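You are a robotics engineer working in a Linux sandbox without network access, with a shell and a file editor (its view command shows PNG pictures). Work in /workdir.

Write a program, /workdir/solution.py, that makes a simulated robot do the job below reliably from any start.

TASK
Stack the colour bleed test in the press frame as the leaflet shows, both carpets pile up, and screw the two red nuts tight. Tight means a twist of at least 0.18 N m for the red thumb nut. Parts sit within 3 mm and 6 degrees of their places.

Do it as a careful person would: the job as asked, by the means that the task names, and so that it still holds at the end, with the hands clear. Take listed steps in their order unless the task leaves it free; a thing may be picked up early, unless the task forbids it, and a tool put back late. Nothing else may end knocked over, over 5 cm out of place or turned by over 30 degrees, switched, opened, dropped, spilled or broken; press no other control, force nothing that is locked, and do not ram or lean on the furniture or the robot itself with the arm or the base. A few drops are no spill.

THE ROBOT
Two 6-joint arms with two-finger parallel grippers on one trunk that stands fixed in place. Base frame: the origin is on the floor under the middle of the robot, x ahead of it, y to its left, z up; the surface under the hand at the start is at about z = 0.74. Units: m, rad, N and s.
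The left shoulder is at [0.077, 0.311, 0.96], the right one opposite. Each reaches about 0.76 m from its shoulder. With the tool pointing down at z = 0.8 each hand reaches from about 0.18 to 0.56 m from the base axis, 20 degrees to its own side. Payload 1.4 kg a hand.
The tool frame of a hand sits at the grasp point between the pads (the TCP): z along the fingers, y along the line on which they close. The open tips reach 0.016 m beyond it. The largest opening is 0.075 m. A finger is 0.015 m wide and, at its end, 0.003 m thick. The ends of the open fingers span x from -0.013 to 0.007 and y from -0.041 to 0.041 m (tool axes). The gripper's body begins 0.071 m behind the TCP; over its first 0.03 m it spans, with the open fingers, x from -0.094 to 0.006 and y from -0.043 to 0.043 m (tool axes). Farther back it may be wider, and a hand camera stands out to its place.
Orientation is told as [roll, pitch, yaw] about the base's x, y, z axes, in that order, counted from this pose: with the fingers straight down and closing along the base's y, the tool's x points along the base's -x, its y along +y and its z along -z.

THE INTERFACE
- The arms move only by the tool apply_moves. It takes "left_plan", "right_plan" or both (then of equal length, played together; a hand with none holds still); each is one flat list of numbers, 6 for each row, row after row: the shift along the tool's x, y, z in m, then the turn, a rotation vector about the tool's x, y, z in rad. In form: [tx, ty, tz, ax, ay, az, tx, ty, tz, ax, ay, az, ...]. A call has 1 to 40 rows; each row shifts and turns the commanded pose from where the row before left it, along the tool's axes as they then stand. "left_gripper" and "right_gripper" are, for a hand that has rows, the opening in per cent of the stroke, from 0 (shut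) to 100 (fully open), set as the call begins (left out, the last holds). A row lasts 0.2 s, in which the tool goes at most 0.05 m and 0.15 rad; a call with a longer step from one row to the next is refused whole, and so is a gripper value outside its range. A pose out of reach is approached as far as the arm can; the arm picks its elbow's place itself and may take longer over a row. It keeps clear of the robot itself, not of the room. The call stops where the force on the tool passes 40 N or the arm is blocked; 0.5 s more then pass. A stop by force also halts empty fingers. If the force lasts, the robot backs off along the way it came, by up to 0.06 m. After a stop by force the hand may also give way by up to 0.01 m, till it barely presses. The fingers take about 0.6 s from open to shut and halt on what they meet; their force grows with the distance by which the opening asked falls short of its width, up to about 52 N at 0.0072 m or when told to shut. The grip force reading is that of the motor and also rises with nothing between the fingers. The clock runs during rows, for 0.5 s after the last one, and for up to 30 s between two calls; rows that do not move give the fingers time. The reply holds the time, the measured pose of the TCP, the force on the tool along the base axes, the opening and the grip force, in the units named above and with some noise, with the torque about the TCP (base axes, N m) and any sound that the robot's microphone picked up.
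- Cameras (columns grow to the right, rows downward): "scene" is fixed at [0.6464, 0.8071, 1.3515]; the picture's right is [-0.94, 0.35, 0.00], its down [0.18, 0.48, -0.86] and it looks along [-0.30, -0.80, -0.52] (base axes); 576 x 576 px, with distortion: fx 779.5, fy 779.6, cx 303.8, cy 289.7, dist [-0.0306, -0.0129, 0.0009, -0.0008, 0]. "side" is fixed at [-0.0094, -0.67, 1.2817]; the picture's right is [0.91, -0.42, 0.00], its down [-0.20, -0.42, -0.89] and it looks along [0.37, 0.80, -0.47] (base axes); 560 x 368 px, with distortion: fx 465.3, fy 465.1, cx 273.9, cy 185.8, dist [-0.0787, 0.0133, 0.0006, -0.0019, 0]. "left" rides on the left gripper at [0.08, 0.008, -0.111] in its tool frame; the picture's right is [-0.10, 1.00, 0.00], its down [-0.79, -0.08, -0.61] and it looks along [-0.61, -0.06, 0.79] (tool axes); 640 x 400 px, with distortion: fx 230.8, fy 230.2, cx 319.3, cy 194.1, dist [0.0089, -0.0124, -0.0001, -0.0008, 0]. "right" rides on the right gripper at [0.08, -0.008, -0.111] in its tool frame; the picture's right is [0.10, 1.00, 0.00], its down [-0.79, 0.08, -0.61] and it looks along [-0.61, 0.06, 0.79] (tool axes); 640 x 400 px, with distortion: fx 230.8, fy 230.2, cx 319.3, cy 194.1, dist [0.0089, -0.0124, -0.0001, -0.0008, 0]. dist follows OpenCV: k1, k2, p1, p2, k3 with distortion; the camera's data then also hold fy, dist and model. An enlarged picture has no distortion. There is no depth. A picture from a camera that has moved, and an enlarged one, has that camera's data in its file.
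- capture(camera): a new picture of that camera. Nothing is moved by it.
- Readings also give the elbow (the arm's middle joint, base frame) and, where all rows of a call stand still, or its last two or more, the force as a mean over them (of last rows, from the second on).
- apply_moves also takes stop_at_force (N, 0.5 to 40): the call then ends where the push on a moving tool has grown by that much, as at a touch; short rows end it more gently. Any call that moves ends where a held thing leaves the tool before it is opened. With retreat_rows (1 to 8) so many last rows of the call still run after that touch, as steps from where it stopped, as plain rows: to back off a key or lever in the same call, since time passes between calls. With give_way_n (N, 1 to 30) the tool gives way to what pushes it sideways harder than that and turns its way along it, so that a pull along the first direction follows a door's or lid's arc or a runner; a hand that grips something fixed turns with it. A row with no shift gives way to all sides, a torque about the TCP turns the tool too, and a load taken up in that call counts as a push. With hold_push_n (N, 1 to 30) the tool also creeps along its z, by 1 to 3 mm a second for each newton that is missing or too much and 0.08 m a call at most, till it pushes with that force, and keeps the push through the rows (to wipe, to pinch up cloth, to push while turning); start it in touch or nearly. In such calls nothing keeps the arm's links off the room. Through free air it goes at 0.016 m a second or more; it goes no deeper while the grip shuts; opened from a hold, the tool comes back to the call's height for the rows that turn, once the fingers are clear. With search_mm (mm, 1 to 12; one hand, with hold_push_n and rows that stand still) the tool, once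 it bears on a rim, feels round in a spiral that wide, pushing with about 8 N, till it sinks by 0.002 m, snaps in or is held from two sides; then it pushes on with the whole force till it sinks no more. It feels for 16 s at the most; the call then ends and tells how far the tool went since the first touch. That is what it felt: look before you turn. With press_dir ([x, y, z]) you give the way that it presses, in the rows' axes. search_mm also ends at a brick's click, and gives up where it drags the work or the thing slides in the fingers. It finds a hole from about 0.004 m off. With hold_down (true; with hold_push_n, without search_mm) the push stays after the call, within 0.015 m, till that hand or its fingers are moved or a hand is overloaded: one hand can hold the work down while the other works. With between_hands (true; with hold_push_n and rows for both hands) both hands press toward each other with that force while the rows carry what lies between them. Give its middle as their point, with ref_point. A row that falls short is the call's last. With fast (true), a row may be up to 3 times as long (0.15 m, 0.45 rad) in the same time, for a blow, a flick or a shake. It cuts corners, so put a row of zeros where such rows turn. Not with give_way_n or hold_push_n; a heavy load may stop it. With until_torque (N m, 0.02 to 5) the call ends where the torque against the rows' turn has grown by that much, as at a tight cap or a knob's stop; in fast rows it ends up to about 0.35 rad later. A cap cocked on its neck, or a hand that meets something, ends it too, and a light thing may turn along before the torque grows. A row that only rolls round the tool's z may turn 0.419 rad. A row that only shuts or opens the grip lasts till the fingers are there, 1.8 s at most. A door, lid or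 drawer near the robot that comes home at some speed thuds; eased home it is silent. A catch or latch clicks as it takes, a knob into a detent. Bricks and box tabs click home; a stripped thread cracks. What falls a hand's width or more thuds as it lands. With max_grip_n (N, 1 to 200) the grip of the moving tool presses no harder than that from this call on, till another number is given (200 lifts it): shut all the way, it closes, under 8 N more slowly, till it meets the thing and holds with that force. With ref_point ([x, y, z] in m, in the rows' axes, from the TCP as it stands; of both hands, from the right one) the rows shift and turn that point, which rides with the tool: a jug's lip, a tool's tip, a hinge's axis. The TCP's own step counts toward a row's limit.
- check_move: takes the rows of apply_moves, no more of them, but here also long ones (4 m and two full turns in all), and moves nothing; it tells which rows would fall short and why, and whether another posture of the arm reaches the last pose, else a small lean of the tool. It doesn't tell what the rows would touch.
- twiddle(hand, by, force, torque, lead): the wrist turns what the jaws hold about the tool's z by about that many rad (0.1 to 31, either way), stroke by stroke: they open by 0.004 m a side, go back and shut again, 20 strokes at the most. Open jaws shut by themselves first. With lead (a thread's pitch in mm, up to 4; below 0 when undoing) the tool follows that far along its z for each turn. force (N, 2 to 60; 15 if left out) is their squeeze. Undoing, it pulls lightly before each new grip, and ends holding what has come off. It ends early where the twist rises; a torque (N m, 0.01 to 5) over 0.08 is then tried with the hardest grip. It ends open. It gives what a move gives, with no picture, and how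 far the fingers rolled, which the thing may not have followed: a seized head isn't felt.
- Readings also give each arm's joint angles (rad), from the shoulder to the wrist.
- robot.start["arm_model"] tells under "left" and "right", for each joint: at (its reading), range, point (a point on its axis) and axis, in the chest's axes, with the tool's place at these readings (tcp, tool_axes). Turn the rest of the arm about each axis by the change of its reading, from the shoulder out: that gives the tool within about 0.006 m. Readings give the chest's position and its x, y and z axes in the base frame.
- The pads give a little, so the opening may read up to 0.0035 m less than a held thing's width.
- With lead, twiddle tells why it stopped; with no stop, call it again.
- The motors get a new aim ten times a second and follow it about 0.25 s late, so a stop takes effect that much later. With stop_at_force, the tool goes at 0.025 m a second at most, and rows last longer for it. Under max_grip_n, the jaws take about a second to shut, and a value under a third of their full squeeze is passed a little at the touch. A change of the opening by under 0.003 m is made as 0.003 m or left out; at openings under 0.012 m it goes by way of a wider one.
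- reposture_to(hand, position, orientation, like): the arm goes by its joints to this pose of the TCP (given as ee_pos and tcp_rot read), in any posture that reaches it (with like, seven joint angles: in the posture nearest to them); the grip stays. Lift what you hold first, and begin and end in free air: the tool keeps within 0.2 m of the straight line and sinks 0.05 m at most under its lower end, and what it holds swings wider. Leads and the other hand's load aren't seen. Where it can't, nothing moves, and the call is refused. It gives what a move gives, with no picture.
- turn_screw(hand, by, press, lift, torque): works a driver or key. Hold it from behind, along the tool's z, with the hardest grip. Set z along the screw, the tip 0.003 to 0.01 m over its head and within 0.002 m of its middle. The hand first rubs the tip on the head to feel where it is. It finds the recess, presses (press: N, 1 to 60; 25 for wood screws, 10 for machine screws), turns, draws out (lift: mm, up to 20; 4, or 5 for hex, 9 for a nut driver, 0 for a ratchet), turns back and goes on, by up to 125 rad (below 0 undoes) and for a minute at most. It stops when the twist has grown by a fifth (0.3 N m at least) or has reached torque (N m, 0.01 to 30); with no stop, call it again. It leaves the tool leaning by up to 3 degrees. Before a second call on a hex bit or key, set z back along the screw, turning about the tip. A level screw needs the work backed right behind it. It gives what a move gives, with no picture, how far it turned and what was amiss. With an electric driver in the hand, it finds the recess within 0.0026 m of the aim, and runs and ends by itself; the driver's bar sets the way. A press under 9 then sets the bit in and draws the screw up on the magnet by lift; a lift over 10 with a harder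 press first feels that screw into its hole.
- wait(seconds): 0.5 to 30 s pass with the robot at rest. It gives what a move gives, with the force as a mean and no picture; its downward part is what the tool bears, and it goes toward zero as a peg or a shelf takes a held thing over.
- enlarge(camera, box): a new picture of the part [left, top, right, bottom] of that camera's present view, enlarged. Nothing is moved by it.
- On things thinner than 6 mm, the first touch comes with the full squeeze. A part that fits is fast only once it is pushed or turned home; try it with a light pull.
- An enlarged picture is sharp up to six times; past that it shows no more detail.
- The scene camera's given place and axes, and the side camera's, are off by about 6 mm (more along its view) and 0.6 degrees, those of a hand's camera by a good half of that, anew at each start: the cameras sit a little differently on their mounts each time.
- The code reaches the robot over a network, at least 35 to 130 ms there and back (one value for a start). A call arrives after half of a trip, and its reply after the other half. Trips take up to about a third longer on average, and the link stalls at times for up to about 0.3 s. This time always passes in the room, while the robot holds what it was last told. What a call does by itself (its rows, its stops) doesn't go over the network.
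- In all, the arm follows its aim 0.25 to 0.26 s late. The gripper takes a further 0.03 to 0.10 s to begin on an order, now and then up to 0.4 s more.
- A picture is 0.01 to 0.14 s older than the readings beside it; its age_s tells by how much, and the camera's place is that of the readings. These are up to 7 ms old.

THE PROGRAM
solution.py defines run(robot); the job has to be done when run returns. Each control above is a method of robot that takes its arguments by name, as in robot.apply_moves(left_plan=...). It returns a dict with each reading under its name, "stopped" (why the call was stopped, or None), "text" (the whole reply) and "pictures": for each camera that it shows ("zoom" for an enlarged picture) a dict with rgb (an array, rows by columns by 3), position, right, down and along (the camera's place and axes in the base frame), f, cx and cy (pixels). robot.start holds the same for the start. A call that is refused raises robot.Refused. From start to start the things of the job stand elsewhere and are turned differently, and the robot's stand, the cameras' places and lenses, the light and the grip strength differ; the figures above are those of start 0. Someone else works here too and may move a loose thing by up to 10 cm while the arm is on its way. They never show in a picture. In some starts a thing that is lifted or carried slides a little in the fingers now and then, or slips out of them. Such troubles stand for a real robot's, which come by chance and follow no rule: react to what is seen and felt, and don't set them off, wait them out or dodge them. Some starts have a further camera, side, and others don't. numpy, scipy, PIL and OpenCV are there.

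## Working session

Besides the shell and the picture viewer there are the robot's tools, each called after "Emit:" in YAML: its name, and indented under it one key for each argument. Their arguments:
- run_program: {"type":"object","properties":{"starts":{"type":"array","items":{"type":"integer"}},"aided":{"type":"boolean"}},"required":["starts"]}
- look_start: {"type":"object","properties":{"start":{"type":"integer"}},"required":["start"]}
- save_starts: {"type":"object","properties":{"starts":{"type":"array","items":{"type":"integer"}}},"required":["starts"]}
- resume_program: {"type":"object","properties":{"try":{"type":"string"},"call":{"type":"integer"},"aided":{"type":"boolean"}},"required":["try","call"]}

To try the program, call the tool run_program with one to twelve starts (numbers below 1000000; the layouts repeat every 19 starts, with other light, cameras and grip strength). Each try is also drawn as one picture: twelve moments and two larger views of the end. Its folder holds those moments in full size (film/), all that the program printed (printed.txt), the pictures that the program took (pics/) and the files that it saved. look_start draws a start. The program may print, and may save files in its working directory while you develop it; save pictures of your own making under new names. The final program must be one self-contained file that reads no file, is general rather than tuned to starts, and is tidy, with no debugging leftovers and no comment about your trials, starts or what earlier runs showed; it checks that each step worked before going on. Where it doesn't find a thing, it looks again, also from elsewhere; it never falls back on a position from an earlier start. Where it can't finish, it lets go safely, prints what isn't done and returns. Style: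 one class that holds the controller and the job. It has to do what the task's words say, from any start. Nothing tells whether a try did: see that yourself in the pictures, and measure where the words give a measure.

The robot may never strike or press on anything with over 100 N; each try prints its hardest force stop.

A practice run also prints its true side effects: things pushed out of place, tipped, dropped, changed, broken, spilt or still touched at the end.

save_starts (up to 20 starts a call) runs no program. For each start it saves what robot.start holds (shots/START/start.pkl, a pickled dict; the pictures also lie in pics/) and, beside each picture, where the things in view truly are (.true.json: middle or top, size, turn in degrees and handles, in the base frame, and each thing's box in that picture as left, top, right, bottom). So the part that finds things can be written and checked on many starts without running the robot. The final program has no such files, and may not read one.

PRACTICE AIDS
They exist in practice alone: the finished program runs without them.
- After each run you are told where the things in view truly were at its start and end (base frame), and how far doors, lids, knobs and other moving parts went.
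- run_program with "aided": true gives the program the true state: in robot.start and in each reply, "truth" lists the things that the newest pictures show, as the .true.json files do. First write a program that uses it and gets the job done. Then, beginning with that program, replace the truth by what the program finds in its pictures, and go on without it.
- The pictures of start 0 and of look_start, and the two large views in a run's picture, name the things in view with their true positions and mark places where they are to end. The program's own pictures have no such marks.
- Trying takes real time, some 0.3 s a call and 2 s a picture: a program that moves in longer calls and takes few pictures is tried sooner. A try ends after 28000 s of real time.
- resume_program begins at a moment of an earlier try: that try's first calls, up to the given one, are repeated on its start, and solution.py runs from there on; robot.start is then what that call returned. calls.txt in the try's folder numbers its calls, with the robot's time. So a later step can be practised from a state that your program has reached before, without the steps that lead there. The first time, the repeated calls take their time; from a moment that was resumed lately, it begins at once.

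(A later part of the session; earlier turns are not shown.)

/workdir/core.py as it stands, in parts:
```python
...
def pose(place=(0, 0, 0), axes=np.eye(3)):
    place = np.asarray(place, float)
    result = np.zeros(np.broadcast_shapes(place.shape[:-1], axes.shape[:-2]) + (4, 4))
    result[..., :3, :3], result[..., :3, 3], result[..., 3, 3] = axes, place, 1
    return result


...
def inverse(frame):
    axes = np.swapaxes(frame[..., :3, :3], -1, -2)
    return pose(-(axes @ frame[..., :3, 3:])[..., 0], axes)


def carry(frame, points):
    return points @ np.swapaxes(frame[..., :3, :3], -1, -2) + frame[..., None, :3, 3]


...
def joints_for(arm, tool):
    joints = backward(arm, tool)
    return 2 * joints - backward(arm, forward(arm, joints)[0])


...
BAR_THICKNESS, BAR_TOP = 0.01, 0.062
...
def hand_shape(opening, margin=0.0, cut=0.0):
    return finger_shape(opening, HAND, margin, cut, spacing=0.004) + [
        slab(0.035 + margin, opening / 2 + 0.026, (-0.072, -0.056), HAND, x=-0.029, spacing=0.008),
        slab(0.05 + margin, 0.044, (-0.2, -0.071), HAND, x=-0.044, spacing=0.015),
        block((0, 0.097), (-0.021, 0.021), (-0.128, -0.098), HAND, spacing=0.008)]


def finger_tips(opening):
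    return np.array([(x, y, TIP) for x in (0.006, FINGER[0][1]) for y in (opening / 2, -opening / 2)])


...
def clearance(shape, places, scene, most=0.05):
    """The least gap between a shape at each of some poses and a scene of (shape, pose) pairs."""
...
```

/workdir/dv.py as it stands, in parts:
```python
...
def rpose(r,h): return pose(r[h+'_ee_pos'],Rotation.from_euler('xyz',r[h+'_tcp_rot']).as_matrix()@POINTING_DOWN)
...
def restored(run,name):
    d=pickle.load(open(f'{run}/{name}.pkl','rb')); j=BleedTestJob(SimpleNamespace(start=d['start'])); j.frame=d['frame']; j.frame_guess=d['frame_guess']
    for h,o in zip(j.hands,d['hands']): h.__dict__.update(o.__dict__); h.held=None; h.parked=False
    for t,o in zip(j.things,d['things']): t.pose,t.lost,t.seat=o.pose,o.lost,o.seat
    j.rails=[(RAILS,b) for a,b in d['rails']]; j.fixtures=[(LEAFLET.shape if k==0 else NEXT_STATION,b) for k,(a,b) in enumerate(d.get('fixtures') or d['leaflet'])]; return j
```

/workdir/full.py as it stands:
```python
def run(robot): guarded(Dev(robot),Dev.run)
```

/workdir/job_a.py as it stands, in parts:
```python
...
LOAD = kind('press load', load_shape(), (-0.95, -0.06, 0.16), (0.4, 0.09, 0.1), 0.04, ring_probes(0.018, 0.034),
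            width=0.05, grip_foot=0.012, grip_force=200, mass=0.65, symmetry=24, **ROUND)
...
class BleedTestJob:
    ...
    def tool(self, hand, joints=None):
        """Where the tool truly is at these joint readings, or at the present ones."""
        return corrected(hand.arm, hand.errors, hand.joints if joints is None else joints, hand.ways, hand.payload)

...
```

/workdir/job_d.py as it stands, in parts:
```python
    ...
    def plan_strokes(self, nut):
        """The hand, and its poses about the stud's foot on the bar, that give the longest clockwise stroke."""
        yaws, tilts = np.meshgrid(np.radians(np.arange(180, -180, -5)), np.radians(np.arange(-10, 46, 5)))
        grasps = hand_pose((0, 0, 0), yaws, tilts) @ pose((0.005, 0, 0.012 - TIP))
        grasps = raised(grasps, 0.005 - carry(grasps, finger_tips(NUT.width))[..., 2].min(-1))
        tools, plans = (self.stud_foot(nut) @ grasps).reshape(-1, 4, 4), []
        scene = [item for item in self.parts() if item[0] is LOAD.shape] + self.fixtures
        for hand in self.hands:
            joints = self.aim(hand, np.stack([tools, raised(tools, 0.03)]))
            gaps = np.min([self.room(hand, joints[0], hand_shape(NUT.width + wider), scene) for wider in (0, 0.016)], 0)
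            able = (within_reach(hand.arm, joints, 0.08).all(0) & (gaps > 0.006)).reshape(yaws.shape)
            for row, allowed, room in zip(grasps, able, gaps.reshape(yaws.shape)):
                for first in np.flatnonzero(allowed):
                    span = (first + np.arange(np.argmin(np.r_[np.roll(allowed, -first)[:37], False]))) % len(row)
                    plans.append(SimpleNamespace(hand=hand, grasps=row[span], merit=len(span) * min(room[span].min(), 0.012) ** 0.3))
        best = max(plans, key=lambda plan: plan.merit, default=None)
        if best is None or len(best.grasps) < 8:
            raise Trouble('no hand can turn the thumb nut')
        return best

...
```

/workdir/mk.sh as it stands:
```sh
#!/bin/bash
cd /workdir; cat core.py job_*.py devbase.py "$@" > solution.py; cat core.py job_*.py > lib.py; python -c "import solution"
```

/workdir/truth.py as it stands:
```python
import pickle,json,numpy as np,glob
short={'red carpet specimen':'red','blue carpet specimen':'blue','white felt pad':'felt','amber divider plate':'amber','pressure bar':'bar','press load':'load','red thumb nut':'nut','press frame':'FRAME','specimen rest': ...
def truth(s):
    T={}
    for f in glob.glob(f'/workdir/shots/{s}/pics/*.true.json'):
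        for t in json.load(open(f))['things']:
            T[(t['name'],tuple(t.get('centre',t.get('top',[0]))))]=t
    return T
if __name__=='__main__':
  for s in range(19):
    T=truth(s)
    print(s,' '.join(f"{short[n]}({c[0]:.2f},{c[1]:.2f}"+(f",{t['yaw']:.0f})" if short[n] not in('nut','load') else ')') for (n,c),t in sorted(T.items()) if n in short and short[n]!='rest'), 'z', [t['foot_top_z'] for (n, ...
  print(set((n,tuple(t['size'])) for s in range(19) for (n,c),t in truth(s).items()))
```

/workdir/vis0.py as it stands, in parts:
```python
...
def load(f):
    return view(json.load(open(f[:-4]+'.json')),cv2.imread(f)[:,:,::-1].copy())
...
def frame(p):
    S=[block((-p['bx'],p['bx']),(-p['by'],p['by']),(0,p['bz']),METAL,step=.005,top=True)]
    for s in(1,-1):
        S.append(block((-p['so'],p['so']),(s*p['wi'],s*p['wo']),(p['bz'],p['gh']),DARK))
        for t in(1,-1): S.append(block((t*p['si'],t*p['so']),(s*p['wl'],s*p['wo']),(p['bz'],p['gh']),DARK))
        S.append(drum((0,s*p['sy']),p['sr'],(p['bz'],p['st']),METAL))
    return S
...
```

```bash
cd /workdir && python - <<'E'
import pickle
for r in ('033_start2024','033_start2034','033_start2048','033_start2045'):
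    L=pickle.load(open(f'runs/{r}/log.pkl','rb')); last=None; print(r)
    for i,(n,k,x) in enumerate(L):
        T=x.get('truth')
        if not T: continue
        F=[t for t in T if t['name']=='press frame']
        if not F: continue
        c=F[0]['centre']
        near=[t for t in T if abs(t['centre'][0]-c[0])<.01 and abs(t['centre'][1]-c[1])<.08 and t['name']!='press frame']
        if not any('bar' in t['name'] and t['centre'][2]<.81 for t in near): continue
        s=' '.join('%s:%d-%d/%d'%(t['name'].split()[-1][:4] if 'specimen' not in t['name'] else t['name'][:3],round(t['foot_top_z'][0]*1e3)-740,round(t['foot_top_z'][1]*1e3)-740,t['tilt']) for t in sorted(near,key=lambda t:(t['centre'][2] if 'nut' not in t['name'] else 1+t['centre'][1])) if 'nut' not in t['name'])
        nuts=[round(t['foot_top_z'][0]*1e3)-740 for t in sorted(near,key=lambda t:-t['centre'][1]) if 'nut' in t['name']]
        if s!=last: print('  ',i+1,n[0],'T' if 'until_torque' in k else '',s,nuts); last=s
E
```

```text
033_start2024
   376 a  red:15-25/0 pad:25-31/0 plat:31-37/0 blu:37-47/0 pad:46-53/0 bar:52-81/0 []
   383 a  red:15-25/0 pad:25-31/0 plat:31-37/0 blu:37-47/0 pad:46-52/0 bar:52-80/0 []
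   402 a  red:15-25/0 pad:25-31/0 plat:31-37/0 blu:37-47/0 pad:46-52/0 bar:52-80/0 load:109-171/0 []
   408 a  red:15-25/0 pad:25-31/0 plat:31-37/0 blu:37-47/0 pad:46-52/0 bar:52-80/0 load:90-152/0 []
   414 a  red:15-25/0 pad:25-31/0 plat:31-37/0 blu:37-47/0 pad:46-52/0 bar:52-80/0 load:84-146/0 []
   420 a  red:15-25/0 pad:25-31/0 plat:31-37/0 blu:37-47/0 pad:46-52/0 bar:52-80/0 load:75-138/1 []
   421 a  red:15-25/0 pad:25-31/0 plat:31-37/0 blu:37-47/0 pad:46-52/0 bar:52-80/0 load:67-129/0 []
   422 a  red:15-25/0 pad:25-31/0 plat:31-37/0 blu:37-47/0 pad:46-52/0 bar:52-80/0 load:62-124/0 []
   588 a  red:15-25/0 pad:25-31/0 plat:31-37/0 blu:37-47/0 pad:47-53/0 bar:53-81/0 load:63-125/0 [64, 70]
   598 a T red:15-25/0 pad:25-31/0 plat:31-37/0 blu:37-47/0 pad:47-53/0 bar:51-86/2 load:63-128/2 [62, 70]
   599 a  red:15-25/0 pad:25-31/0 plat:31-37/0 blu:37-47/0 pad:47-53/0 bar:51-84/2 load:63-127/2 [62, 70]
   601 a  red:15-25/0 pad:25-31/0 plat:31-37/0 blu:37-47/0 pad:47-53/0 bar:51-86/2 load:63-128/2 [62, 70]
   602 a T red:15-25/0 pad:25-31/0 plat:31-37/0 blu:37-47/0 pad:47-53/0 bar:51-88/3 load:63-129/3 [62, 70]
   604 a  red:15-25/0 pad:25-31/0 plat:31-37/0 blu:37-47/0 pad:47-55/1 bar:51-86/2 load:63-128/2 [62, 70]
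   615 a  red:15-25/0 pad:25-31/0 plat:31-37/0 blu:36-47/0 pad:46-54/1 bar:51-85/2 load:64-127/2 [62, 70]
   616 a  red:15-25/0 pad:25-31/0 plat:31-37/0 blu:37-47/0 pad:46-53/0 bar:52-82/1 load:63-129/4 [62, 70]
   617 a T red:15-25/0 pad:25-31/0 plat:31-37/0 blu:37-47/0 pad:46-53/0 bar:52-82/1 load:62-125/1 [62, 70]
   618 a  red:15-25/0 pad:25-31/0 plat:31-37/0 blu:37-47/0 pad:46-54/1 bar:52-82/1 load:62-131/6 [62, 70]
   619 a  red:15-25/0 pad:25-31/0 plat:31-37/0 blu:37-47/0 pad:47-55/1 bar:52-84/1 load:63-126/1 [62, 70]
   627 a  red:15-25/0 pad:25-31/0 plat:31-37/0 blu:37-47/0 pad:47-55/1 bar:52-83/1 load:63-126/1 [62, 68]
   629 a T red:15-25/0 pad:25-31/0 plat:31-37/0 blu:37-47/0 pad:47-54/1 bar:52-83/1 load:63-126/1 [62, 68]
   631 a  red:15-25/0 pad:25-31/0 plat:31-37/0 blu:37-47/0 pad:47-54/1 bar:52-82/1 load:63-126/1 [62, 68]
   633 a T red:15-25/0 pad:25-31/0 plat:31-37/0 blu:37-47/0 pad:47-53/0 bar:52-82/1 load:63-126/1 [62, 67]
   635 a  red:15-25/0 pad:25-31/0 plat:31-37/0 blu:37-47/0 pad:47-53/0 bar:52-82/1 load:63-125/1 [62, 67]
   639 a  red:15-25/0 pad:25-31/0 plat:31-37/0 blu:37-47/0 pad:47-53/0 bar:52-82/0 load:63-125/0 [62, 66]
   643 a  red:15-25/0 pad:25-31/0 plat:31-37/0 blu:37-47/0 pad:47-53/0 bar:52-81/0 load:63-125/0 [62, 66]
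   664 a  red:15-25/0 pad:25-31/0 plat:31-37/0 blu:37-47/0 pad:47-53/0 bar:53-81/0 load:63-125/0 [63, 63]
   667 a  red:15-25/0 pad:25-31/0 plat:31-37/0 blu:37-47/0 pad:47-53/0 bar:52-81/0 load:62-125/0 [62, 63]
   679 a  red:15-25/0 pad:25-31/0 plat:31-37/0 blu:37-47/0 pad:47-53/0 bar:53-81/0 load:63-125/0 [63, 63]
   682 a  red:15-25/0 pad:25-31/0 plat:31-37/0 blu:37-47/0 pad:47-53/0 bar:52-81/0 load:62-125/0 [62, 63]
033_start2034
   370 a  red:15-25/0 pad:25-31/0 plat:31-37/0 blu:37-47/0 pad:47-53/0 bar:52-81/0 []
   377 a  red:15-25/0 pad:25-31/0 plat:31-37/0 blu:37-47/0 pad:46-52/0 bar:52-80/0 []
   396 a  red:15-25/0 pad:25-31/0 plat:31-37/0 blu:37-47/0 pad:46-52/0 bar:52-80/0 load:102-165/1 []
   402 a  red:15-25/0 pad:25-31/0 plat:31-37/0 blu:37-47/0 pad:46-52/0 bar:52-80/0 load:92-155/0 []
   407 e  red:15-25/0 pad:25-31/0 plat:31-37/0 blu:37-47/0 pad:46-52/0 bar:52-80/0 load:92-154/0 []
   408 a  red:15-25/0 pad:25-31/0 plat:31-37/0 blu:37-47/0 pad:46-52/0 bar:52-80/0 load:80-143/1 []
   411 e  red:15-25/0 pad:25-31/0 plat:31-37/0 blu:37-47/0 pad:46-52/0 bar:52-80/0 load:80-142/1 []
   415 a  red:15-25/0 pad:25-31/0 plat:31-37/0 blu:37-47/0 pad:46-52/0 bar:52-80/0 load:77-139/1 []
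   416 a  red:15-25/0 pad:25-31/0 plat:31-37/0 blu:37-47/0 pad:46-52/0 bar:52-80/0 load:73-135/1 []
   417 a  red:15-25/0 pad:25-31/0 plat:31-37/0 blu:37-47/0 pad:46-52/0 bar:52-80/0 load:70-132/1 []
   418 a  red:15-25/0 pad:25-31/0 plat:31-37/0 blu:37-47/0 pad:46-52/0 bar:52-80/0 load:62-125/1 []
   425 a  red:15-25/0 pad:25-31/0 plat:31-37/0 blu:37-47/0 pad:46-52/0 bar:52-80/0 load:62-125/0 []
   426 a  red:15-25/0 pad:25-31/0 plat:31-37/0 blu:37-47/0 pad:46-52/0 bar:52-80/0 load:62-124/0 []
   570 a T red:15-25/0 pad:25-31/0 plat:31-37/0 blu:36-46/0 pad:46-52/0 bar:52-80/0 load:62-124/0 [64, 70]
   571 a  red:15-25/0 pad:25-31/0 plat:31-37/0 blu:37-47/0 pad:46-52/0 bar:52-80/0 load:62-124/0 [64, 70]
   572 a  red:15-25/0 pad:25-31/0 plat:31-37/0 blu:37-47/0 pad:47-53/0 bar:53-81/0 load:63-125/0 [64, 70]
   582 a T red:15-25/0 pad:25-33/1 plat:31-40/2 blu:37-49/2 pad:47-55/2 bar:51-84/2 load:63-127/2 [62, 70]
   583 a  red:15-25/0 pad:25-32/1 plat:31-40/2 blu:37-50/2 pad:47-56/2 bar:51-85/2 load:63-127/2 [62, 70]
   584 a  red:15-25/0 pad:25-31/0 plat:31-38/1 blu:37-48/1 pad:47-54/1 bar:51-85/2 load:63-127/2 [62, 70]
   585 a  red:15-25/0 pad:25-31/0 plat:31-37/0 blu:37-47/0 pad:47-53/0 bar:51-86/2 load:63-128/2 [62, 70]
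   586 a T red:15-25/0 pad:25-31/0 plat:31-40/2 blu:37-50/2 pad:47-56/2 bar:51-88/3 load:63-129/3 [62, 70]
   588 a  red:15-25/0 pad:25-31/0 plat:31-40/2 blu:37-50/2 pad:47-56/2 bar:51-85/2 load:63-128/2 [62, 70]
   600 a  red:15-25/0 pad:25-31/0 plat:31-38/1 blu:37-48/1 pad:47-54/1 bar:51-84/2 load:63-128/3 [62, 70]
   601 a T red:15-25/0 pad:25-31/0 plat:31-37/0 blu:37-47/0 pad:47-53/0 bar:51-84/2 load:63-127/2 [62, 70]
   602 a  red:15-25/0 pad:25-31/0 plat:31-37/0 blu:37-48/1 pad:47-55/1 bar:52-84/1 load:63-127/1 [62, 70]
   603 a  red:15-25/0 pad:25-31/0 plat:31-37/0 blu:37-47/0 pad:47-54/1 bar:52-83/1 load:63-126/1 [62, 70]
   607 a  red:15-25/0 pad:25-31/0 plat:31-37/0 blu:37-47/0 pad:47-53/0 bar:52-83/1 load:63-126/1 [62, 69]
   611 a  red:15-25/0 pad:25-31/0 plat:31-37/0 blu:37-47/0 pad:47-53/0 bar:52-82/1 load:63-126/1 [62, 68]
   615 a  red:15-25/0 pad:25-31/0 plat:31-37/0 blu:37-47/0 pad:47-53/0 bar:52-82/1 load:63-125/1 [62, 68]
   619 a  red:15-25/0 pad:25-31/0 plat:31-37/0 blu:37-47/0 pad:47-53/0 bar:52-82/0 load:63-125/0 [62, 67]
   623 a  red:15-25/0 pad:25-31/0 plat:31-37/0 blu:37-47/0 pad:47-53/0 bar:52-81/0 load:63-125/0 [62, 66]
   649 a T red:15-25/0 pad:25-31/0 plat:31-37/0 blu:37-47/0 pad:47-53/0 bar:53-81/0 load:63-125/0 [62, 62]
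   651 a  red:15-25/0 pad:25-31/0 plat:31-37/0 blu:37-47/0 pad:47-53/0 bar:52-81/0 load:62-124/0 [62, 62]
   663 a  red:15-25/0 pad:25-31/0 plat:31-37/0 blu:37-47/0 pad:47-53/0 bar:53-81/0 load:63-125/0 [62, 62]
   666 a  red:15-25/0 pad:25-31/0 plat:31-37/0 blu:37-47/0 pad:47-53/0 bar:52-81/0 load:62-125/0 [62, 62]
033_start2048
   421 a  red:15-25/0 pad:25-31/0 plat:31-37/0 blu:37-47/0 pad:46-53/0 bar:52-81/1 []
   422 w  red:15-25/0 pad:25-31/0 plat:31-37/0 blu:36-47/0 pad:46-53/0 bar:52-81/0 []
   424 w  red:15-25/0 pad:25-31/0 plat:31-37/0 blu:37-47/0 pad:46-53/0 bar:52-81/0 []
   428 a  red:15-25/0 pad:25-31/0 plat:31-37/0 blu:37-47/0 pad:46-52/0 bar:52-80/0 []
   447 a  red:15-25/0 pad:25-31/0 plat:31-37/0 blu:37-47/0 pad:46-52/0 bar:52-80/0 load:108-172/1 []
   449 w  red:15-25/0 pad:25-31/0 plat:31-37/0 blu:37-47/0 pad:46-52/0 bar:52-80/0 load:108-171/1 []
   453 a  red:15-25/0 pad:25-31/0 plat:31-37/0 blu:37-47/0 pad:46-52/0 bar:52-80/0 load:87-150/0 []
   456 w  red:15-25/0 pad:25-31/0 plat:31-37/0 blu:37-47/0 pad:46-52/0 bar:52-80/0 load:87-149/0 []
   459 a  red:15-25/0 pad:25-31/0 plat:31-37/0 blu:37-47/0 pad:46-52/0 bar:52-80/0 load:79-142/1 []
   465 a  red:15-25/0 pad:25-31/0 plat:31-37/0 blu:37-47/0 pad:46-52/0 bar:52-80/0 load:84-146/0 []
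   466 w  red:15-25/0 pad:25-31/0 plat:31-37/0 blu:37-47/0 pad:46-52/0 bar:52-80/0 load:83-145/0 []
   472 a  red:15-25/0 pad:25-31/0 plat:31-37/0 blu:37-47/0 pad:46-52/0 bar:52-80/0 load:77-140/0 []
   473 a  red:15-25/0 pad:25-31/0 plat:31-37/0 blu:37-47/0 pad:46-52/0 bar:52-80/0 load:70-132/0 []
   474 a  red:15-25/0 pad:25-31/0 plat:31-37/0 blu:37-47/0 pad:46-52/0 bar:52-80/0 load:68-130/0 []
   475 a  red:15-25/0 pad:25-31/0 plat:31-37/0 blu:37-47/0 pad:46-52/0 bar:52-80/0 load:62-125/0 []
   481 a  red:15-25/0 pad:25-31/0 plat:31-37/0 blu:37-47/0 pad:46-52/0 bar:52-80/0 load:62-124/0 []
   662 a  red:15-25/0 pad:25-31/0 plat:31-37/0 blu:37-47/0 pad:47-53/0 bar:53-81/0 load:63-125/0 [64, 70]
   670 a  red:15-25/0 pad:25-31/0 plat:31-37/0 blu:37-47/0 pad:46-52/0 bar:52-80/0 load:62-124/0 [63, 70]
   678 a  red:15-25/0 pad:25-31/0 plat:31-37/0 blu:37-47/0 pad:47-53/0 bar:52-83/1 load:63-126/1 [62, 70]
   679 a  red:15-25/0 pad:25-31/0 plat:31-37/0 blu:37-47/0 pad:47-53/0 bar:52-84/2 load:63-127/2 [62, 70]
   681 a  red:15-25/0 pad:25-31/0 plat:31-37/0 blu:37-47/0 pad:47-53/0 bar:51-88/3 load:64-129/3 [62, 70]
   682 a  red:15-25/0 pad:25-31/0 plat:31-37/0 blu:37-47/0 pad:47-55/2 bar:51-86/2 load:63-128/2 [62, 70]
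   692 a  red:15-25/0 pad:25-31/0 plat:31-37/0 blu:37-47/0 pad:47-56/2 bar:51-86/2 load:63-128/2 [62, 70]
   693 a T red:15-25/0 pad:25-31/0 plat:31-37/0 blu:37-47/0 pad:47-57/2 bar:51-86/2 load:63-128/2 [62, 70]
   695 a  red:15-25/0 pad:25-31/0 plat:31-37/0 blu:37-47/0 pad:47-55/2 bar:51-85/2 load:63-127/2 [62, 70]
   696 a  red:15-25/0 pad:25-31/0 plat:31-37/0 blu:37-47/0 pad:47-54/1 bar:51-85/2 load:63-127/2 [62, 70]
   697 a T red:15-25/0 pad:25-31/0 plat:31-37/0 blu:37-47/0 pad:47-53/0 bar:51-85/2 load:63-127/2 [62, 69]
   698 a  red:15-25/0 pad:25-31/0 plat:31-37/0 blu:37-47/0 pad:47-53/0 bar:51-85/2 load:63-129/4 [62, 69]
   699 a  red:15-25/0 pad:25-31/0 plat:31-37/0 blu:37-47/0 pad:47-53/0 bar:52-83/1 load:63-126/1 [62, 69]
   700 a  red:15-25/0 pad:25-31/0 plat:31-37/0 blu:37-47/0 pad:47-53/0 bar:51-84/2 load:63-127/2 [62, 69]
   701 a T red:15-25/0 pad:25-31/0 plat:31-37/0 blu:37-47/0 pad:47-53/0 bar:52-84/1 load:63-127/1 [62, 69]
   703 a  red:15-25/0 pad:25-31/0 plat:31-37/0 blu:37-47/0 pad:47-55/1 bar:52-84/1 load:63-126/1 [62, 69]
   704 a  red:15-25/0 pad:25-31/0 plat:31-37/0 blu:37-47/0 pad:47-53/0 bar:52-84/1 load:63-126/1 [62, 69]
   705 a T red:15-25/0 pad:25-32/1 plat:31-39/1 blu:37-48/1 pad:47-54/1 bar:52-83/1 load:63-126/1 [62, 68]
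   706 a  red:15-25/0 pad:25-31/0 plat:31-37/0 blu:37-47/0 pad:47-53/0 bar:52-84/1 load:63-126/1 [62, 68]
   707 a  red:15-25/0 pad:25-31/0 plat:31-37/0 blu:37-47/0 pad:47-53/0 bar:52-83/1 load:63-126/1 [62, 68]
   708 a  red:15-25/0 pad:25-31/0 plat:31-37/0 blu:37-47/0 pad:46-53/0 bar:52-82/1 load:62-125/1 [62, 68]
   709 a T red:15-25/0 pad:24-31/0 plat:31-37/0 blu:37-47/0 pad:47-53/0 bar:52-82/1 load:63-125/1 [62, 67]
   710 a  red:15-25/0 pad:25-31/0 plat:31-37/0 blu:37-47/0 pad:47-54/1 bar:52-83/1 load:63-126/1 [62, 68]
   711 a  red:15-25/0 pad:25-31/0 plat:31-37/0 blu:37-47/0 pad:47-53/0 bar:52-82/1 load:63-126/1 [62, 68]
   719 a  red:15-25/0 pad:25-31/0 plat:31-37/0 blu:37-47/0 pad:47-53/0 bar:52-82/1 load:63-125/1 [62, 66]
   725 a T red:15-25/0 pad:25-31/0 plat:31-37/0 blu:37-48/1 pad:47-54/1 bar:52-82/1 load:63-125/0 [62, 65]
   726 a  red:15-25/0 pad:25-31/0 plat:31-37/0 blu:37-47/0 pad:47-53/0 bar:52-81/0 load:62-126/1 [62, 65]
   727 a  red:15-25/0 pad:25-31/0 plat:31-37/0 blu:37-47/0 pad:47-53/0 bar:52-81/0 load:63-125/0 [62, 65]
   736 a  red:15-25/0 pad:25-31/0 plat:31-37/0 blu:37-47/0 pad:47-53/0 bar:52-81/0 load:62-126/1 [62, 64]
   737 a T red:15-25/0 pad:25-31/0 plat:31-37/0 blu:37-47/0 pad:47-53/0 bar:52-80/0 load:62-124/0 [62, 64]
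   738 a  red:15-25/0 pad:25-31/0 plat:31-37/0 blu:37-47/0 pad:46-52/0 bar:52-80/0 load:62-124/0 [62, 64]
   739 a  red:15-25/0 pad:25-31/0 plat:31-37/0 blu:37-47/0 pad:47-53/0 bar:52-81/0 load:63-125/0 [62, 64]
   745 a T red:15-25/0 pad:25-31/0 plat:31-37/0 blu:37-47/0 pad:47-53/0 bar:53-81/0 load:63-125/0 [62, 63]
   746 a  red:15-25/0 pad:25-31/0 plat:31-37/0 blu:37-47/0 pad:47-53/0 bar:52-81/0 load:63-125/0 [62, 63]
   748 a  red:15-25/0 pad:25-31/0 plat:31-37/0 blu:37-47/0 pad:47-53/0 bar:53-81/0 load:63-125/0 [63, 63]
   751 a  red:15-25/0 pad:25-31/0 plat:31-37/0 blu:37-47/0 pad:47-53/0 bar:52-81/0 load:62-125/0 [62, 63]
   764 a  red:15-25/0 pad:25-31/0 plat:31-37/0 blu:37-47/0 pad:47-53/0 bar:52-81/0 load:63-125/0 [62, 63]
   765 a T red:15-25/0 pad:25-31/0 plat:31-37/0 blu:37-47/0 pad:47-53/0 bar:53-81/0 load:63-125/0 [63, 63]
   767 a  red:15-25/0 pad:25-31/0 plat:31-37/0 blu:37-47/0 pad:47-53/0 bar:52-81/0 load:62-125/0 [62, 63]
033_start2045
   386 a  red:15-25/0 pad:25-31/0 plat:31-37/0 blu:36-47/0 pad:46-53/1 bar:52-81/1 []
   387 w  red:15-25/0 pad:25-31/0 plat:31-37/0 blu:36-47/0 pad:46-53/0 bar:52-81/1 []
   391 a  red:15-25/0 pad:25-31/0 plat:31-37/0 blu:36-47/0 pad:46-53/1 bar:52-81/1 []
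   392 a  red:15-25/0 pad:25-31/0 plat:31-37/0 blu:37-47/0 pad:46-53/0 bar:52-81/0 []
   411 a  red:15-25/0 pad:25-31/0 plat:31-37/0 blu:37-47/0 pad:46-53/0 bar:52-81/0 load:103-166/0 []
   417 a  red:15-25/0 pad:25-31/0 plat:31-37/0 blu:37-47/0 pad:46-53/0 bar:52-81/0 load:90-153/0 []
   418 w  red:15-25/0 pad:25-31/0 plat:31-37/0 blu:37-47/0 pad:46-53/0 bar:52-81/0 load:90-152/0 []
   424 a  red:15-25/0 pad:25-31/0 plat:31-37/0 blu:37-47/0 pad:46-53/0 bar:52-81/0 load:83-145/0 []
   430 a  red:15-25/0 pad:25-31/0 plat:31-37/0 blu:37-47/0 pad:46-53/0 bar:52-81/0 load:85-147/0 []
   433 w  red:15-25/0 pad:25-31/0 plat:31-37/0 blu:37-47/0 pad:46-53/0 bar:52-81/0 load:84-147/0 []
   436 a  red:15-25/0 pad:25-31/0 plat:31-37/0 blu:37-47/0 pad:46-52/0 bar:52-80/0 load:76-139/0 []
   437 a  red:15-25/0 pad:25-31/0 plat:31-37/0 blu:37-47/0 pad:46-52/0 bar:52-80/0 load:69-131/0 []
   438 a  red:15-25/0 pad:25-31/0 plat:31-37/0 blu:37-47/0 pad:46-52/0 bar:52-80/0 load:62-125/0 []
   444 a  red:15-25/0 pad:25-31/0 plat:31-37/0 blu:37-47/0 pad:46-52/0 bar:52-80/0 load:62-124/0 []
   568 a T red:15-25/0 pad:25-31/0 plat:31-37/0 blu:36-46/0 pad:46-52/0 bar:52-80/0 load:62-124/0 [69, 70]
   569 a  red:15-25/0 pad:25-31/0 plat:31-37/0 blu:37-47/0 pad:46-52/0 bar:52-80/0 load:62-124/0 [69, 70]
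   616 a T red:15-25/0 pad:25-31/0 plat:31-37/0 blu:36-46/0 pad:46-52/0 bar:52-80/0 load:62-124/0 [62, 70]
   682 a T red:15-25/0 pad:25-31/0 plat:30-36/0 blu:36-46/0 pad:46-52/0 bar:51-80/0 load:62-124/0 [62, 61]
   683 a  red:15-25/0 pad:25-31/0 plat:30-37/0 blu:36-46/0 pad:46-52/0 bar:51-80/0 load:62-124/0 [62, 61]
   685 a  red:15-25/0 pad:25-31/0 plat:30-36/0 blu:36-46/0 pad:46-52/0 bar:51-80/0 load:62-124/0 [62, 61]
   688 a  red:15-25/0 pad:25-31/0 plat:30-37/0 blu:36-46/0 pad:46-52/0 bar:51-80/0 load:62-124/0 [62, 61]
   698 a  red:15-25/0 pad:25-31/0 plat:30-36/0 blu:36-46/0 pad:46-52/0 bar:51-80/0 load:62-124/0 [62, 61]
   699 a T red:15-25/0 pad:25-31/0 plat:30-36/0 blu:36-46/0 pad:46-52/0 bar:51-80/0 load:61-123/0 [61, 61]
   700 a  red:15-25/0 pad:24-31/0 plat:30-36/0 blu:36-46/0 pad:46-52/0 bar:51-80/0 load:61-124/0 [61, 61]
   701 a  red:15-25/0 pad:25-31/0 plat:30-36/0 blu:36-46/0 pad:46-52/0 bar:51-79/0 load:61-123/0 [61, 61]
   713 a  red:15-25/0 pad:25-31/0 plat:30-36/0 blu:36-46/0 pad:46-52/0 bar:51-80/0 load:61-123/0 [61, 61]
   714 a T red:15-25/0 pad:25-31/0 plat:30-36/0 blu:36-46/0 pad:46-52/0 bar:51-79/0 load:61-123/0 [61, 61]
   715 a  red:15-25/0 pad:24-31/0 plat:30-36/0 blu:36-46/0 pad:46-52/0 bar:51-79/0 load:61-123/0 [61, 61]
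   716 a  red:15-25/0 pad:25-31/0 plat:30-36/0 blu:36-46/0 pad:46-52/0 bar:51-79/0 load:61-123/0 [61, 61]
```

```bash
cd /workdir && cat > t53.py <<'E'
import pickle,glob,re,numpy as np
np.set_printoptions(precision=3,suppress=True,linewidth=200)
for r in sorted(glob.glob('runs/0[23]*_start*')):
    try: L=pickle.load(open(f'{r}/log.pkl','rb'))
    except Exception: continue
    S=[i for i,(n,k,x) in enumerate(L) if 'until_torque' in k]
    if len(S)<15: continue
    on=None; endz=None
    for i in range(S[0],len(L)):
        T=L[i][2].get('truth') or []
        B=[t for t in T if 'bar' in t['name']]
        if B:
            endz=B[0]['foot_top_z'][0]
            if on is None and B[0]['foot_top_z'][0]>.7925: on=i
    h='left' if 'left_plan' in L[S[0]][1] else 'right'
    s=''
    if on:
        n,k,x=L[on]; kind='T' if 'until_torque' in k else 'shut' if k.get(h+'_gripper')==0 else 'open' if h+'_gripper' in k else 'back'
        s='ONSET %d %s strokes %d nuts %s'%(on+1,kind,sum(i<=on for i in S),[round(t['foot_top_z'][0]*1e3)-740 for t in x['truth'] if 'nut' in t['name']])
    print(r[5:],h[0],endz,s,end=' | ' if not on else '\n')
E
python t53.py
```

```text
020_start0 l 0.79  | 021_start0 l 0.792  | 023_start3 r 0.791  | 023_start8 l 0.791  | 025_start1 l 0.791  | 025_start11 l 0.791  | 025_start4 r 0.791  | 030_start0 l 0.791  | 030_start10 r 0.791  | 030_start14 r 0.791  | 030_start15 l 0.791  | 030_start16 r 0.791  | 030_start3 r 0.791  | 030_start5 r 0.791  | 030_start6 l 0.791  | 030_start7 l 0.792 ONSET 621 back strokes 12 nuts [63, 70]
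030_start9 l 0.791  | 031_start1008 l 0.791  | 031_start1011 r 0.791  | 031_start1014 l 0.791  | 031_start1015 l 0.791  | 031_start1020 l 0.792 ONSET 635 back strokes 9 nuts [65, 70]
031_start12 r 0.791  | 031_start2 l 0.791  | 032_start2015 l 0.791  | 032_start2016 l 0.791  | 032_start2018 l 0.791  | 032_start2019 r 0.791  | 032_start2021 l 0.792 ONSET 610 back strokes 9 nuts [65, 70]
032_start2022 l 0.791  | 032_start2025 l 0.791  | 032_start2026 r 0.791  | 032_start2027 l 0.791  | 032_start2029 l 0.791  | 032_start2031 l 0.791  | 032_start2032 r 0.791  | 033_start2014 l 0.791  | 033_start2017 r 0.791  | 033_start2020 l 0.791  | 033_start2023 l 0.791  | 033_start2024 l 0.792 ONSET 588 back strokes 10 nuts [64, 70]
033_start2028 r 0.791  | 033_start2030 r 0.791  | 033_start2034 l 0.792 ONSET 572 back strokes 10 nuts [70, 64]
033_start2038 r 0.791  | 033_start2045 r 0.791  | 033_start2046 l 0.791  | 033_start2048 l 0.792 ONSET 662 back strokes 17 nuts [70, 64]
```

```bash
cd /workdir && cat > t54.py <<'E'
from dv import *
r=sys.argv[1]; a,b=map(int,sys.argv[2:4])
L=pickle.load(open(f'runs/{r}/log.pkl','rb')); j=restored('runs/'+r,'p8'); h=j.hands[0]
for i in range(a-1,b):
    n,k,x=L[i]
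    if 'left_plan' not in k: continue
    h.joints=joints_for(h.arm,rpose(x,'left')); T=j.tool(h); w=x['left_gripper_width']
    tips=carry(inverse(j.frame)@T,finger_tips(w)); g=lambda s:[t for t in x['truth'] if s in t['name']]
    kind='T' if 'until_torque' in k else 'shut' if k.get('left_gripper')==0 else 'open' if 'left_gripper' in k else 'back'
    gl=clearance(hand_shape(w),T[None],[(LOAD.shape,j.frame@pose((0,0,BAR_TOP)))])[0]
    print(i+1,kind,'t',x['t'],'tipz %.1f'%(tips[:,2].min()*1e3),'load gap %.0f'%(gl*1e3),'w %.1f'%(w*1e3),x['left_force'],[(round(t['foot_top_z'][0]*1e3)-740,t['yaw']) for t in g('nut')],[(round(t['foot_top_z'][0]*1e3)-740,t['yaw']) for t in g('bar')+g('load')],[t['centre'][:2] for t in g('frame')])
E
python t54.py 033_start2024 578 597; python t54.py 033_start2048 655 672
```

```text
578 T t 891.6 tipz 62.8 load gap 17 w 25.3 [-1.2, 0.5, 0.0] [(65, -81.0), (70, -12.0)] [(52, -90.0), (62, 44.0)] [[0.435, -0.025]]
579 open t 892.5 tipz 63.0 load gap 18 w 44.2 [2.0, -1.1, 0.8] [(65, -81.0), (70, -12.0)] [(52, -90.0), (62, 44.0)] [[0.435, -0.025]]
580 back t 898.7 tipz 66.0 load gap 20 w 44.2 [4.2, -2.6, -0.8] [(65, -81.0), (70, -12.0)] [(52, -90.0), (62, 44.0)] [[0.435, -0.025]]
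581 shut t 900.3 tipz 64.1 load gap 20 w 25.3 [-0.7, 0.9, 1.4] [(65, -82.0), (70, -12.0)] [(52, -90.0), (62, 44.0)] [[0.435, -0.025]]
582 T t 906.4 tipz 63.4 load gap 18 w 25.3 [-1.9, 2.5, 0.7] [(65, 99.0), (70, -12.0)] [(52, -90.0), (62, 44.0)] [[0.435, -0.025]]
583 open t 907.4 tipz 63.7 load gap 19 w 44.2 [0.5, 0.2, 0.2] [(65, 99.0), (70, -12.0)] [(52, -90.0), (62, 44.0)] [[0.435, -0.025]]
584 back t 913.6 tipz 64.6 load gap 21 w 44.2 [-5.3, 4.7, -0.6] [(65, 99.0), (70, -12.0)] [(52, -90.0), (62, 44.0)] [[0.435, -0.025]]
585 shut t 915.2 tipz 63.8 load gap 22 w 25.3 [0.9, -1.5, -0.2] [(65, 99.0), (70, -12.0)] [(52, -90.0), (62, 44.0)] [[0.435, -0.025]]
586 T t 921.6 tipz 63.1 load gap 19 w 25.3 [-2.8, 0.2, 0.6] [(64, -81.0), (70, -12.0)] [(52, -90.0), (62, 44.0)] [[0.435, -0.025]]
587 open t 922.5 tipz 64.4 load gap 19 w 44.2 [-2.7, 2.5, -0.6] [(64, -81.0), (70, -12.0)] [(52, -90.0), (62, 44.0)] [[0.435, -0.025]]
588 back t 928.7 tipz 64.9 load gap 25 w 44.2 [-4.4, 4.1, -1.2] [(64, -81.0), (70, -12.0)] [(53, -90.0), (63, 44.0)] [[0.435, -0.025]]
589 shut t 930.3 tipz 65.7 load gap 25 w 25.3 [0.9, 0.1, -0.1] [(64, -81.0), (70, -12.0)] [(53, -90.0), (63, 44.0)] [[0.435, -0.025]]
590 T t 936.4 tipz 65.0 load gap 19 w 25.3 [4.9, -4.2, -0.5] [(63, 100.0), (70, -12.0)] [(53, -90.0), (63, 44.0)] [[0.435, -0.025]]
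591 open t 937.4 tipz 64.9 load gap 19 w 44.2 [-1.7, 0.5, 0.9] [(63, 99.0), (70, -12.0)] [(53, -90.0), (63, 44.0)] [[0.435, -0.025]]
592 back t 943.5 tipz 65.5 load gap 22 w 44.2 [2.6, -3.0, 1.0] [(63, 99.0), (70, -12.0)] [(53, -90.0), (63, 44.0)] [[0.435, -0.025]]
593 shut t 944.9 tipz 64.5 load gap 22 w 25.3 [0.2, -0.2, 1.0] [(63, 99.0), (70, -12.0)] [(53, -90.0), (63, 44.0)] [[0.435, -0.025]]
594 T t 951.1 tipz 63.5 load gap 18 w 25.3 [-0.5, 1.6, 0.3] [(63, -81.0), (70, -12.0)] [(53, -90.0), (63, 44.0)] [[0.435, -0.025]]
595 open t 952.0 tipz 63.5 load gap 18 w 44.2 [-1.5, 1.2, 0.8] [(63, -81.0), (70, -12.0)] [(53, -90.0), (63, 44.0)] [[0.435, -0.025]]
596 back t 958.2 tipz 65.6 load gap 23 w 44.2 [-5.3, 3.6, 0.0] [(63, -81.0), (70, -12.0)] [(53, -90.0), (63, 44.0)] [[0.435, -0.025]]
597 shut t 959.8 tipz 65.6 load gap 21 w 25.3 [1.1, -1.5, 0.6] [(63, -81.0), (70, -12.0)] [(53, -90.0), (63, 44.0)] [[0.435, -0.025]]
655 shut t 1064.5 tipz 65.9 load gap 18 w 25.5 [-1.1, 0.8, 0.4] [(70, -73.0), (64, 81.0)] [(52, -90.0), (62, 109.0)] [[0.535, -0.025]]
656 T t 1068.8 tipz 64.9 load gap 39 w 25.5 [0.8, -0.3, -0.5] [(70, -73.0), (64, -29.0)] [(52, -90.0), (62, 109.0)] [[0.535, -0.025]]
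657 open t 1069.8 tipz 65.1 load gap 39 w 44.4 [-2.4, 0.6, -0.3] [(70, -73.0), (64, -30.0)] [(52, -90.0), (62, 109.0)] [[0.535, -0.025]]
658 back t 1074.0 tipz 65.6 load gap 10 w 44.4 [-1.6, 0.7, 0.3] [(70, -73.0), (64, -30.0)] [(52, -90.0), (62, 109.0)] [[0.535, -0.025]]
659 shut t 1075.4 tipz 66.5 load gap 18 w 26.9 [0.2, 1.0, 1.0] [(70, -73.0), (64, -30.0)] [(52, -90.0), (62, 109.0)] [[0.535, -0.025]]
660 T t 1079.6 tipz 65.4 load gap 39 w 26.9 [-3.6, 2.3, -0.2] [(70, -73.0), (64, -139.0)] [(52, -90.0), (62, 109.0)] [[0.535, -0.025]]
661 open t 1080.6 tipz 65.1 load gap 38 w 43.7 [-1.7, -0.5, -0.1] [(70, -73.0), (64, -139.0)] [(52, -90.0), (62, 109.0)] [[0.535, -0.025]]
662 back t 1084.8 tipz 65.5 load gap 11 w 43.7 [-5.1, 3.3, -0.3] [(70, -73.0), (64, -139.0)] [(53, -90.0), (63, 109.0)] [[0.535, -0.025]]
663 shut t 1086.2 tipz 66.0 load gap 18 w 26.2 [0.2, 0.6, 1.1] [(70, -73.0), (64, -139.0)] [(53, -90.0), (63, 109.0)] [[0.535, -0.025]]
664 T t 1090.4 tipz 64.8 load gap 39 w 25.9 [-8.8, 3.2, -0.7] [(70, -73.0), (63, 110.0)] [(53, -90.0), (63, 109.0)] [[0.535, -0.025]]
665 open t 1091.4 tipz 62.6 load gap 39 w 43.7 [2.2, -0.5, 0.8] [(70, -73.0), (63, 110.0)] [(53, -90.0), (63, 109.0)] [[0.535, -0.025]]
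666 back t 1095.7 tipz 65.9 load gap 11 w 43.7 [-6.0, 4.6, 0.6] [(70, -73.0), (63, 110.0)] [(53, -90.0), (63, 109.0)] [[0.535, -0.025]]
667 shut t 1097.1 tipz 66.5 load gap 18 w 26.6 [-1.0, 1.9, 0.4] [(70, -73.0), (63, 110.0)] [(53, -90.0), (63, 109.0)] [[0.535, -0.025]]
668 T t 1101.4 tipz 65.6 load gap 39 w 26.2 [-3.4, 0.7, 0.6] [(70, -73.0), (63, 2.0)] [(53, -90.0), (63, 109.0)] [[0.535, -0.025]]
669 open t 1102.4 tipz 66.1 load gap 38 w 44.4 [-3.1, -0.1, 1.1] [(70, -73.0), (63, 2.0)] [(53, -90.0), (63, 109.0)] [[0.535, -0.025]]
670 back t 1106.6 tipz 66.6 load gap 11 w 44.4 [-3.2, 2.8, 0.5] [(70, -73.0), (63, 2.0)] [(52, -90.0), (62, 109.0)] [[0.535, -0.025]]
671 shut t 1108.0 tipz 67.0 load gap 18 w 26.6 [0.6, -0.2, -0.1] [(70, -73.0), (63, 2.0)] [(52, -90.0), (62, 109.0)] [[0.535, -0.025]]
672 T t 1112.2 tipz 65.8 load gap 39 w 26.6 [-5.9, 1.1, -0.6] [(70, -73.0), (63, -108.0)] [(52, -90.0), (62, 109.0)] [[0.535, -0.025]]
```

```bash
cd /workdir && cat > t55.py <<'E'
from dv import *
for r in sorted(glob.glob(sys.argv[1])):
    try: L=pickle.load(open(f'{r}/log.pkl','rb')); j=restored(r,'p8')
    except Exception as e: continue
    S=[i for i,(n,k,x) in enumerate(L) if 'until_torque' in k]
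    if len(S)<15: continue
    nm='left' if 'left_plan' in L[S[0]][1] else 'right'; h=j.hands[nm=='right']; z=[]; rat=False
    for i in range(S[0],len(L)):
        n,k,x=L[i]
        if n!='apply_moves' or nm+'_plan' not in k: break
        h.joints=joints_for(h.arm,rpose(x,nm)); z.append(carry(inverse(j.frame)@j.tool(h),finger_tips(x[nm+'_gripper_width']))[:,2].min()*1e3)
    for n,k,x in L[S[0]:]: rat|=any(t['foot_top_z'][0]>.7925 for t in x.get('truth') or [] if 'bar' in t['name'])
    z=np.array(z[:-4]); print(r[5:],nm[0],'RATTLE' if rat else '','%.1f/%.1f/%.1f'%(z.min(),np.median(z),z.max()),end=' | ')
E
python t55.py 'runs/03*_start*'
```

```text
030_start0 l  64.6/66.7/67.9 | 030_start10 r  61.1/65.6/69.9 | 030_start14 r  62.1/65.4/67.0 | 030_start15 l  62.8/66.0/67.2 | 030_start16 r  61.0/64.8/67.3 | 030_start3 r  62.7/66.1/68.3 | 030_start5 r  60.7/64.0/66.9 | 030_start6 l  64.4/65.4/66.5 | 030_start7 l RATTLE 62.7/64.8/67.3 | 030_start9 l  63.8/64.9/66.1 | 031_start1008 l  65.3/68.9/70.3 | 031_start1011 r  61.7/64.8/67.8 | 031_start1014 l  62.2/65.1/66.7 | 031_start1015 l  63.0/65.6/67.8 | 031_start1020 l RATTLE 64.0/65.9/68.0 | 031_start12 r  63.1/67.4/70.2 | 031_start2 l  64.8/67.0/69.1 | 032_start2015 l  62.8/66.4/70.2 | 032_start2016 l  62.8/67.1/69.3 | 032_start2018 l  62.1/64.1/65.7 | 032_start2019 r  62.0/65.4/67.2 | 032_start2021 l RATTLE 62.8/64.7/66.4 | 032_start2022 l  65.0/66.8/69.1 | 032_start2025 l  63.8/65.6/67.6 | 032_start2026 r  65.4/67.5/69.6 | 032_start2027 l  64.8/67.4/69.4 | 032_start2029 l  61.9/66.2/70.2 | 032_start2031 l  62.3/63.2/64.8 | 032_start2032 r  63.0/65.5/69.6 | 033_start2014 l  64.2/66.1/67.7 | 033_start2017 r  64.4/65.8/69.0 | 033_start2020 l  62.9/63.8/65.5 | 033_start2023 l  64.6/66.3/68.1 | 033_start2024 l RATTLE 62.8/64.6/67.9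 | 033_start2028 r  62.8/65.7/68.4 | 033_start2030 r  61.4/64.6/66.8 | 033_start2034 l RATTLE 62.6/65.1/68.2 | 033_start2038 r  61.8/64.8/68.4 | 033_start2045 r  63.7/66.9/69.8 | 033_start2046 l  63.1/65.1/76.8 | 033_start2048 l RATTLE 62.4/65.6/67.6 | 
```

```bash
cd /workdir && sed -i 's/grasps = raised(grasps, 0.005 - carry/grasps = raised(grasps, 0.009 - carry/' job_d.py && ./mk.sh full.py && for r in 033_start2017 033_start2023 033_start2038; do grep -B7 -A2 "REGROUP" runs/$r/out.txt | grep -v "fit \[" | cut -c1-330; echo; done
```

```text
    step pick 200 err [-0.4 -1.6  1.1  0.6  3.3 -0.6] lag [ 0.9 -1.5  2.1] 
    step pick 203 err [ 1.1  0.8  1.3  1.1 -2.  -4.4] lag [ 2.2 -0.3  2.8] 
    step pick 204 err [-0.5  0.7  1.5  1.2 -2.  -1.7] lag [ 1.5 -0.9  3.9] 
    step pick 205 err [ 0.3  0.7  0.3  1.1 -1.8 -3.6] lag [2.  0.3 3.8] 
    squeeze 206 0.0435 13.7
  !! 208 apply_moves ['stopped in row 7 (right hand): the held thing left the tool; the commanded pose is now the measured one']
  REGROUP 209 Trouble('the amber plate slipped out of the fingers')
    squeeze 213 0.014 0.0

    step pick 368 err [-1.6 -2.4  0.9 -4.7 -3.3  1.9] lag [-0.6 -1.8  2.5] 
    step pick 371 err [ 0.3 -1.8  1.4 -0.6 -1.7 -5. ] lag [ 0.2 -1.8  3.4] 
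    step pick 372 err [ 0.   0.6 -0.7  3.9  6.6 -2.7] lag [ 0.1 -0.6  2.3] 
    step pick 373 err [ 0.8 -0.4  0.1  1.8  4.6 -1.9] lag [ 0.8 -1.3  2.7] 
    squeeze 374 0.0496 50.1
  !! 376 apply_moves ['stopped in row 5 (left hand): the held thing left the tool; the commanded pose is now the measured one']
  REGROUP 377 Trouble('the press load slipped out of the fingers')

    step pick 390 err [ 0.7  1.4 -0.1  2.9 -1.3 -4.3] lag [0.2 1.6 1.2] 
    step pick 393 err [ 0.7 -1.8 -0.1  0.6 -0.8 -1.9] lag [ 1.  -0.5  1.2] 
    step pick 394 err [ 0.4 -1.4  0.1  0.2  1.5 -2.5] lag [ 1.2 -0.4  1.2] 
    step pick 395 err [ 0.8  0.1 -0.2  0.9  1.9 -2.3] lag [1.8 0.  1.1] 
    squeeze 396 0.0493 49.6
  !! 397 apply_moves ['stopped in row 6 (right hand): the held thing left the tool; the commanded pose is now the measured one']
  REGROUP 398 Trouble('the press load slipped out of the fingers')
    squeeze 402 0.0139 0.1
```

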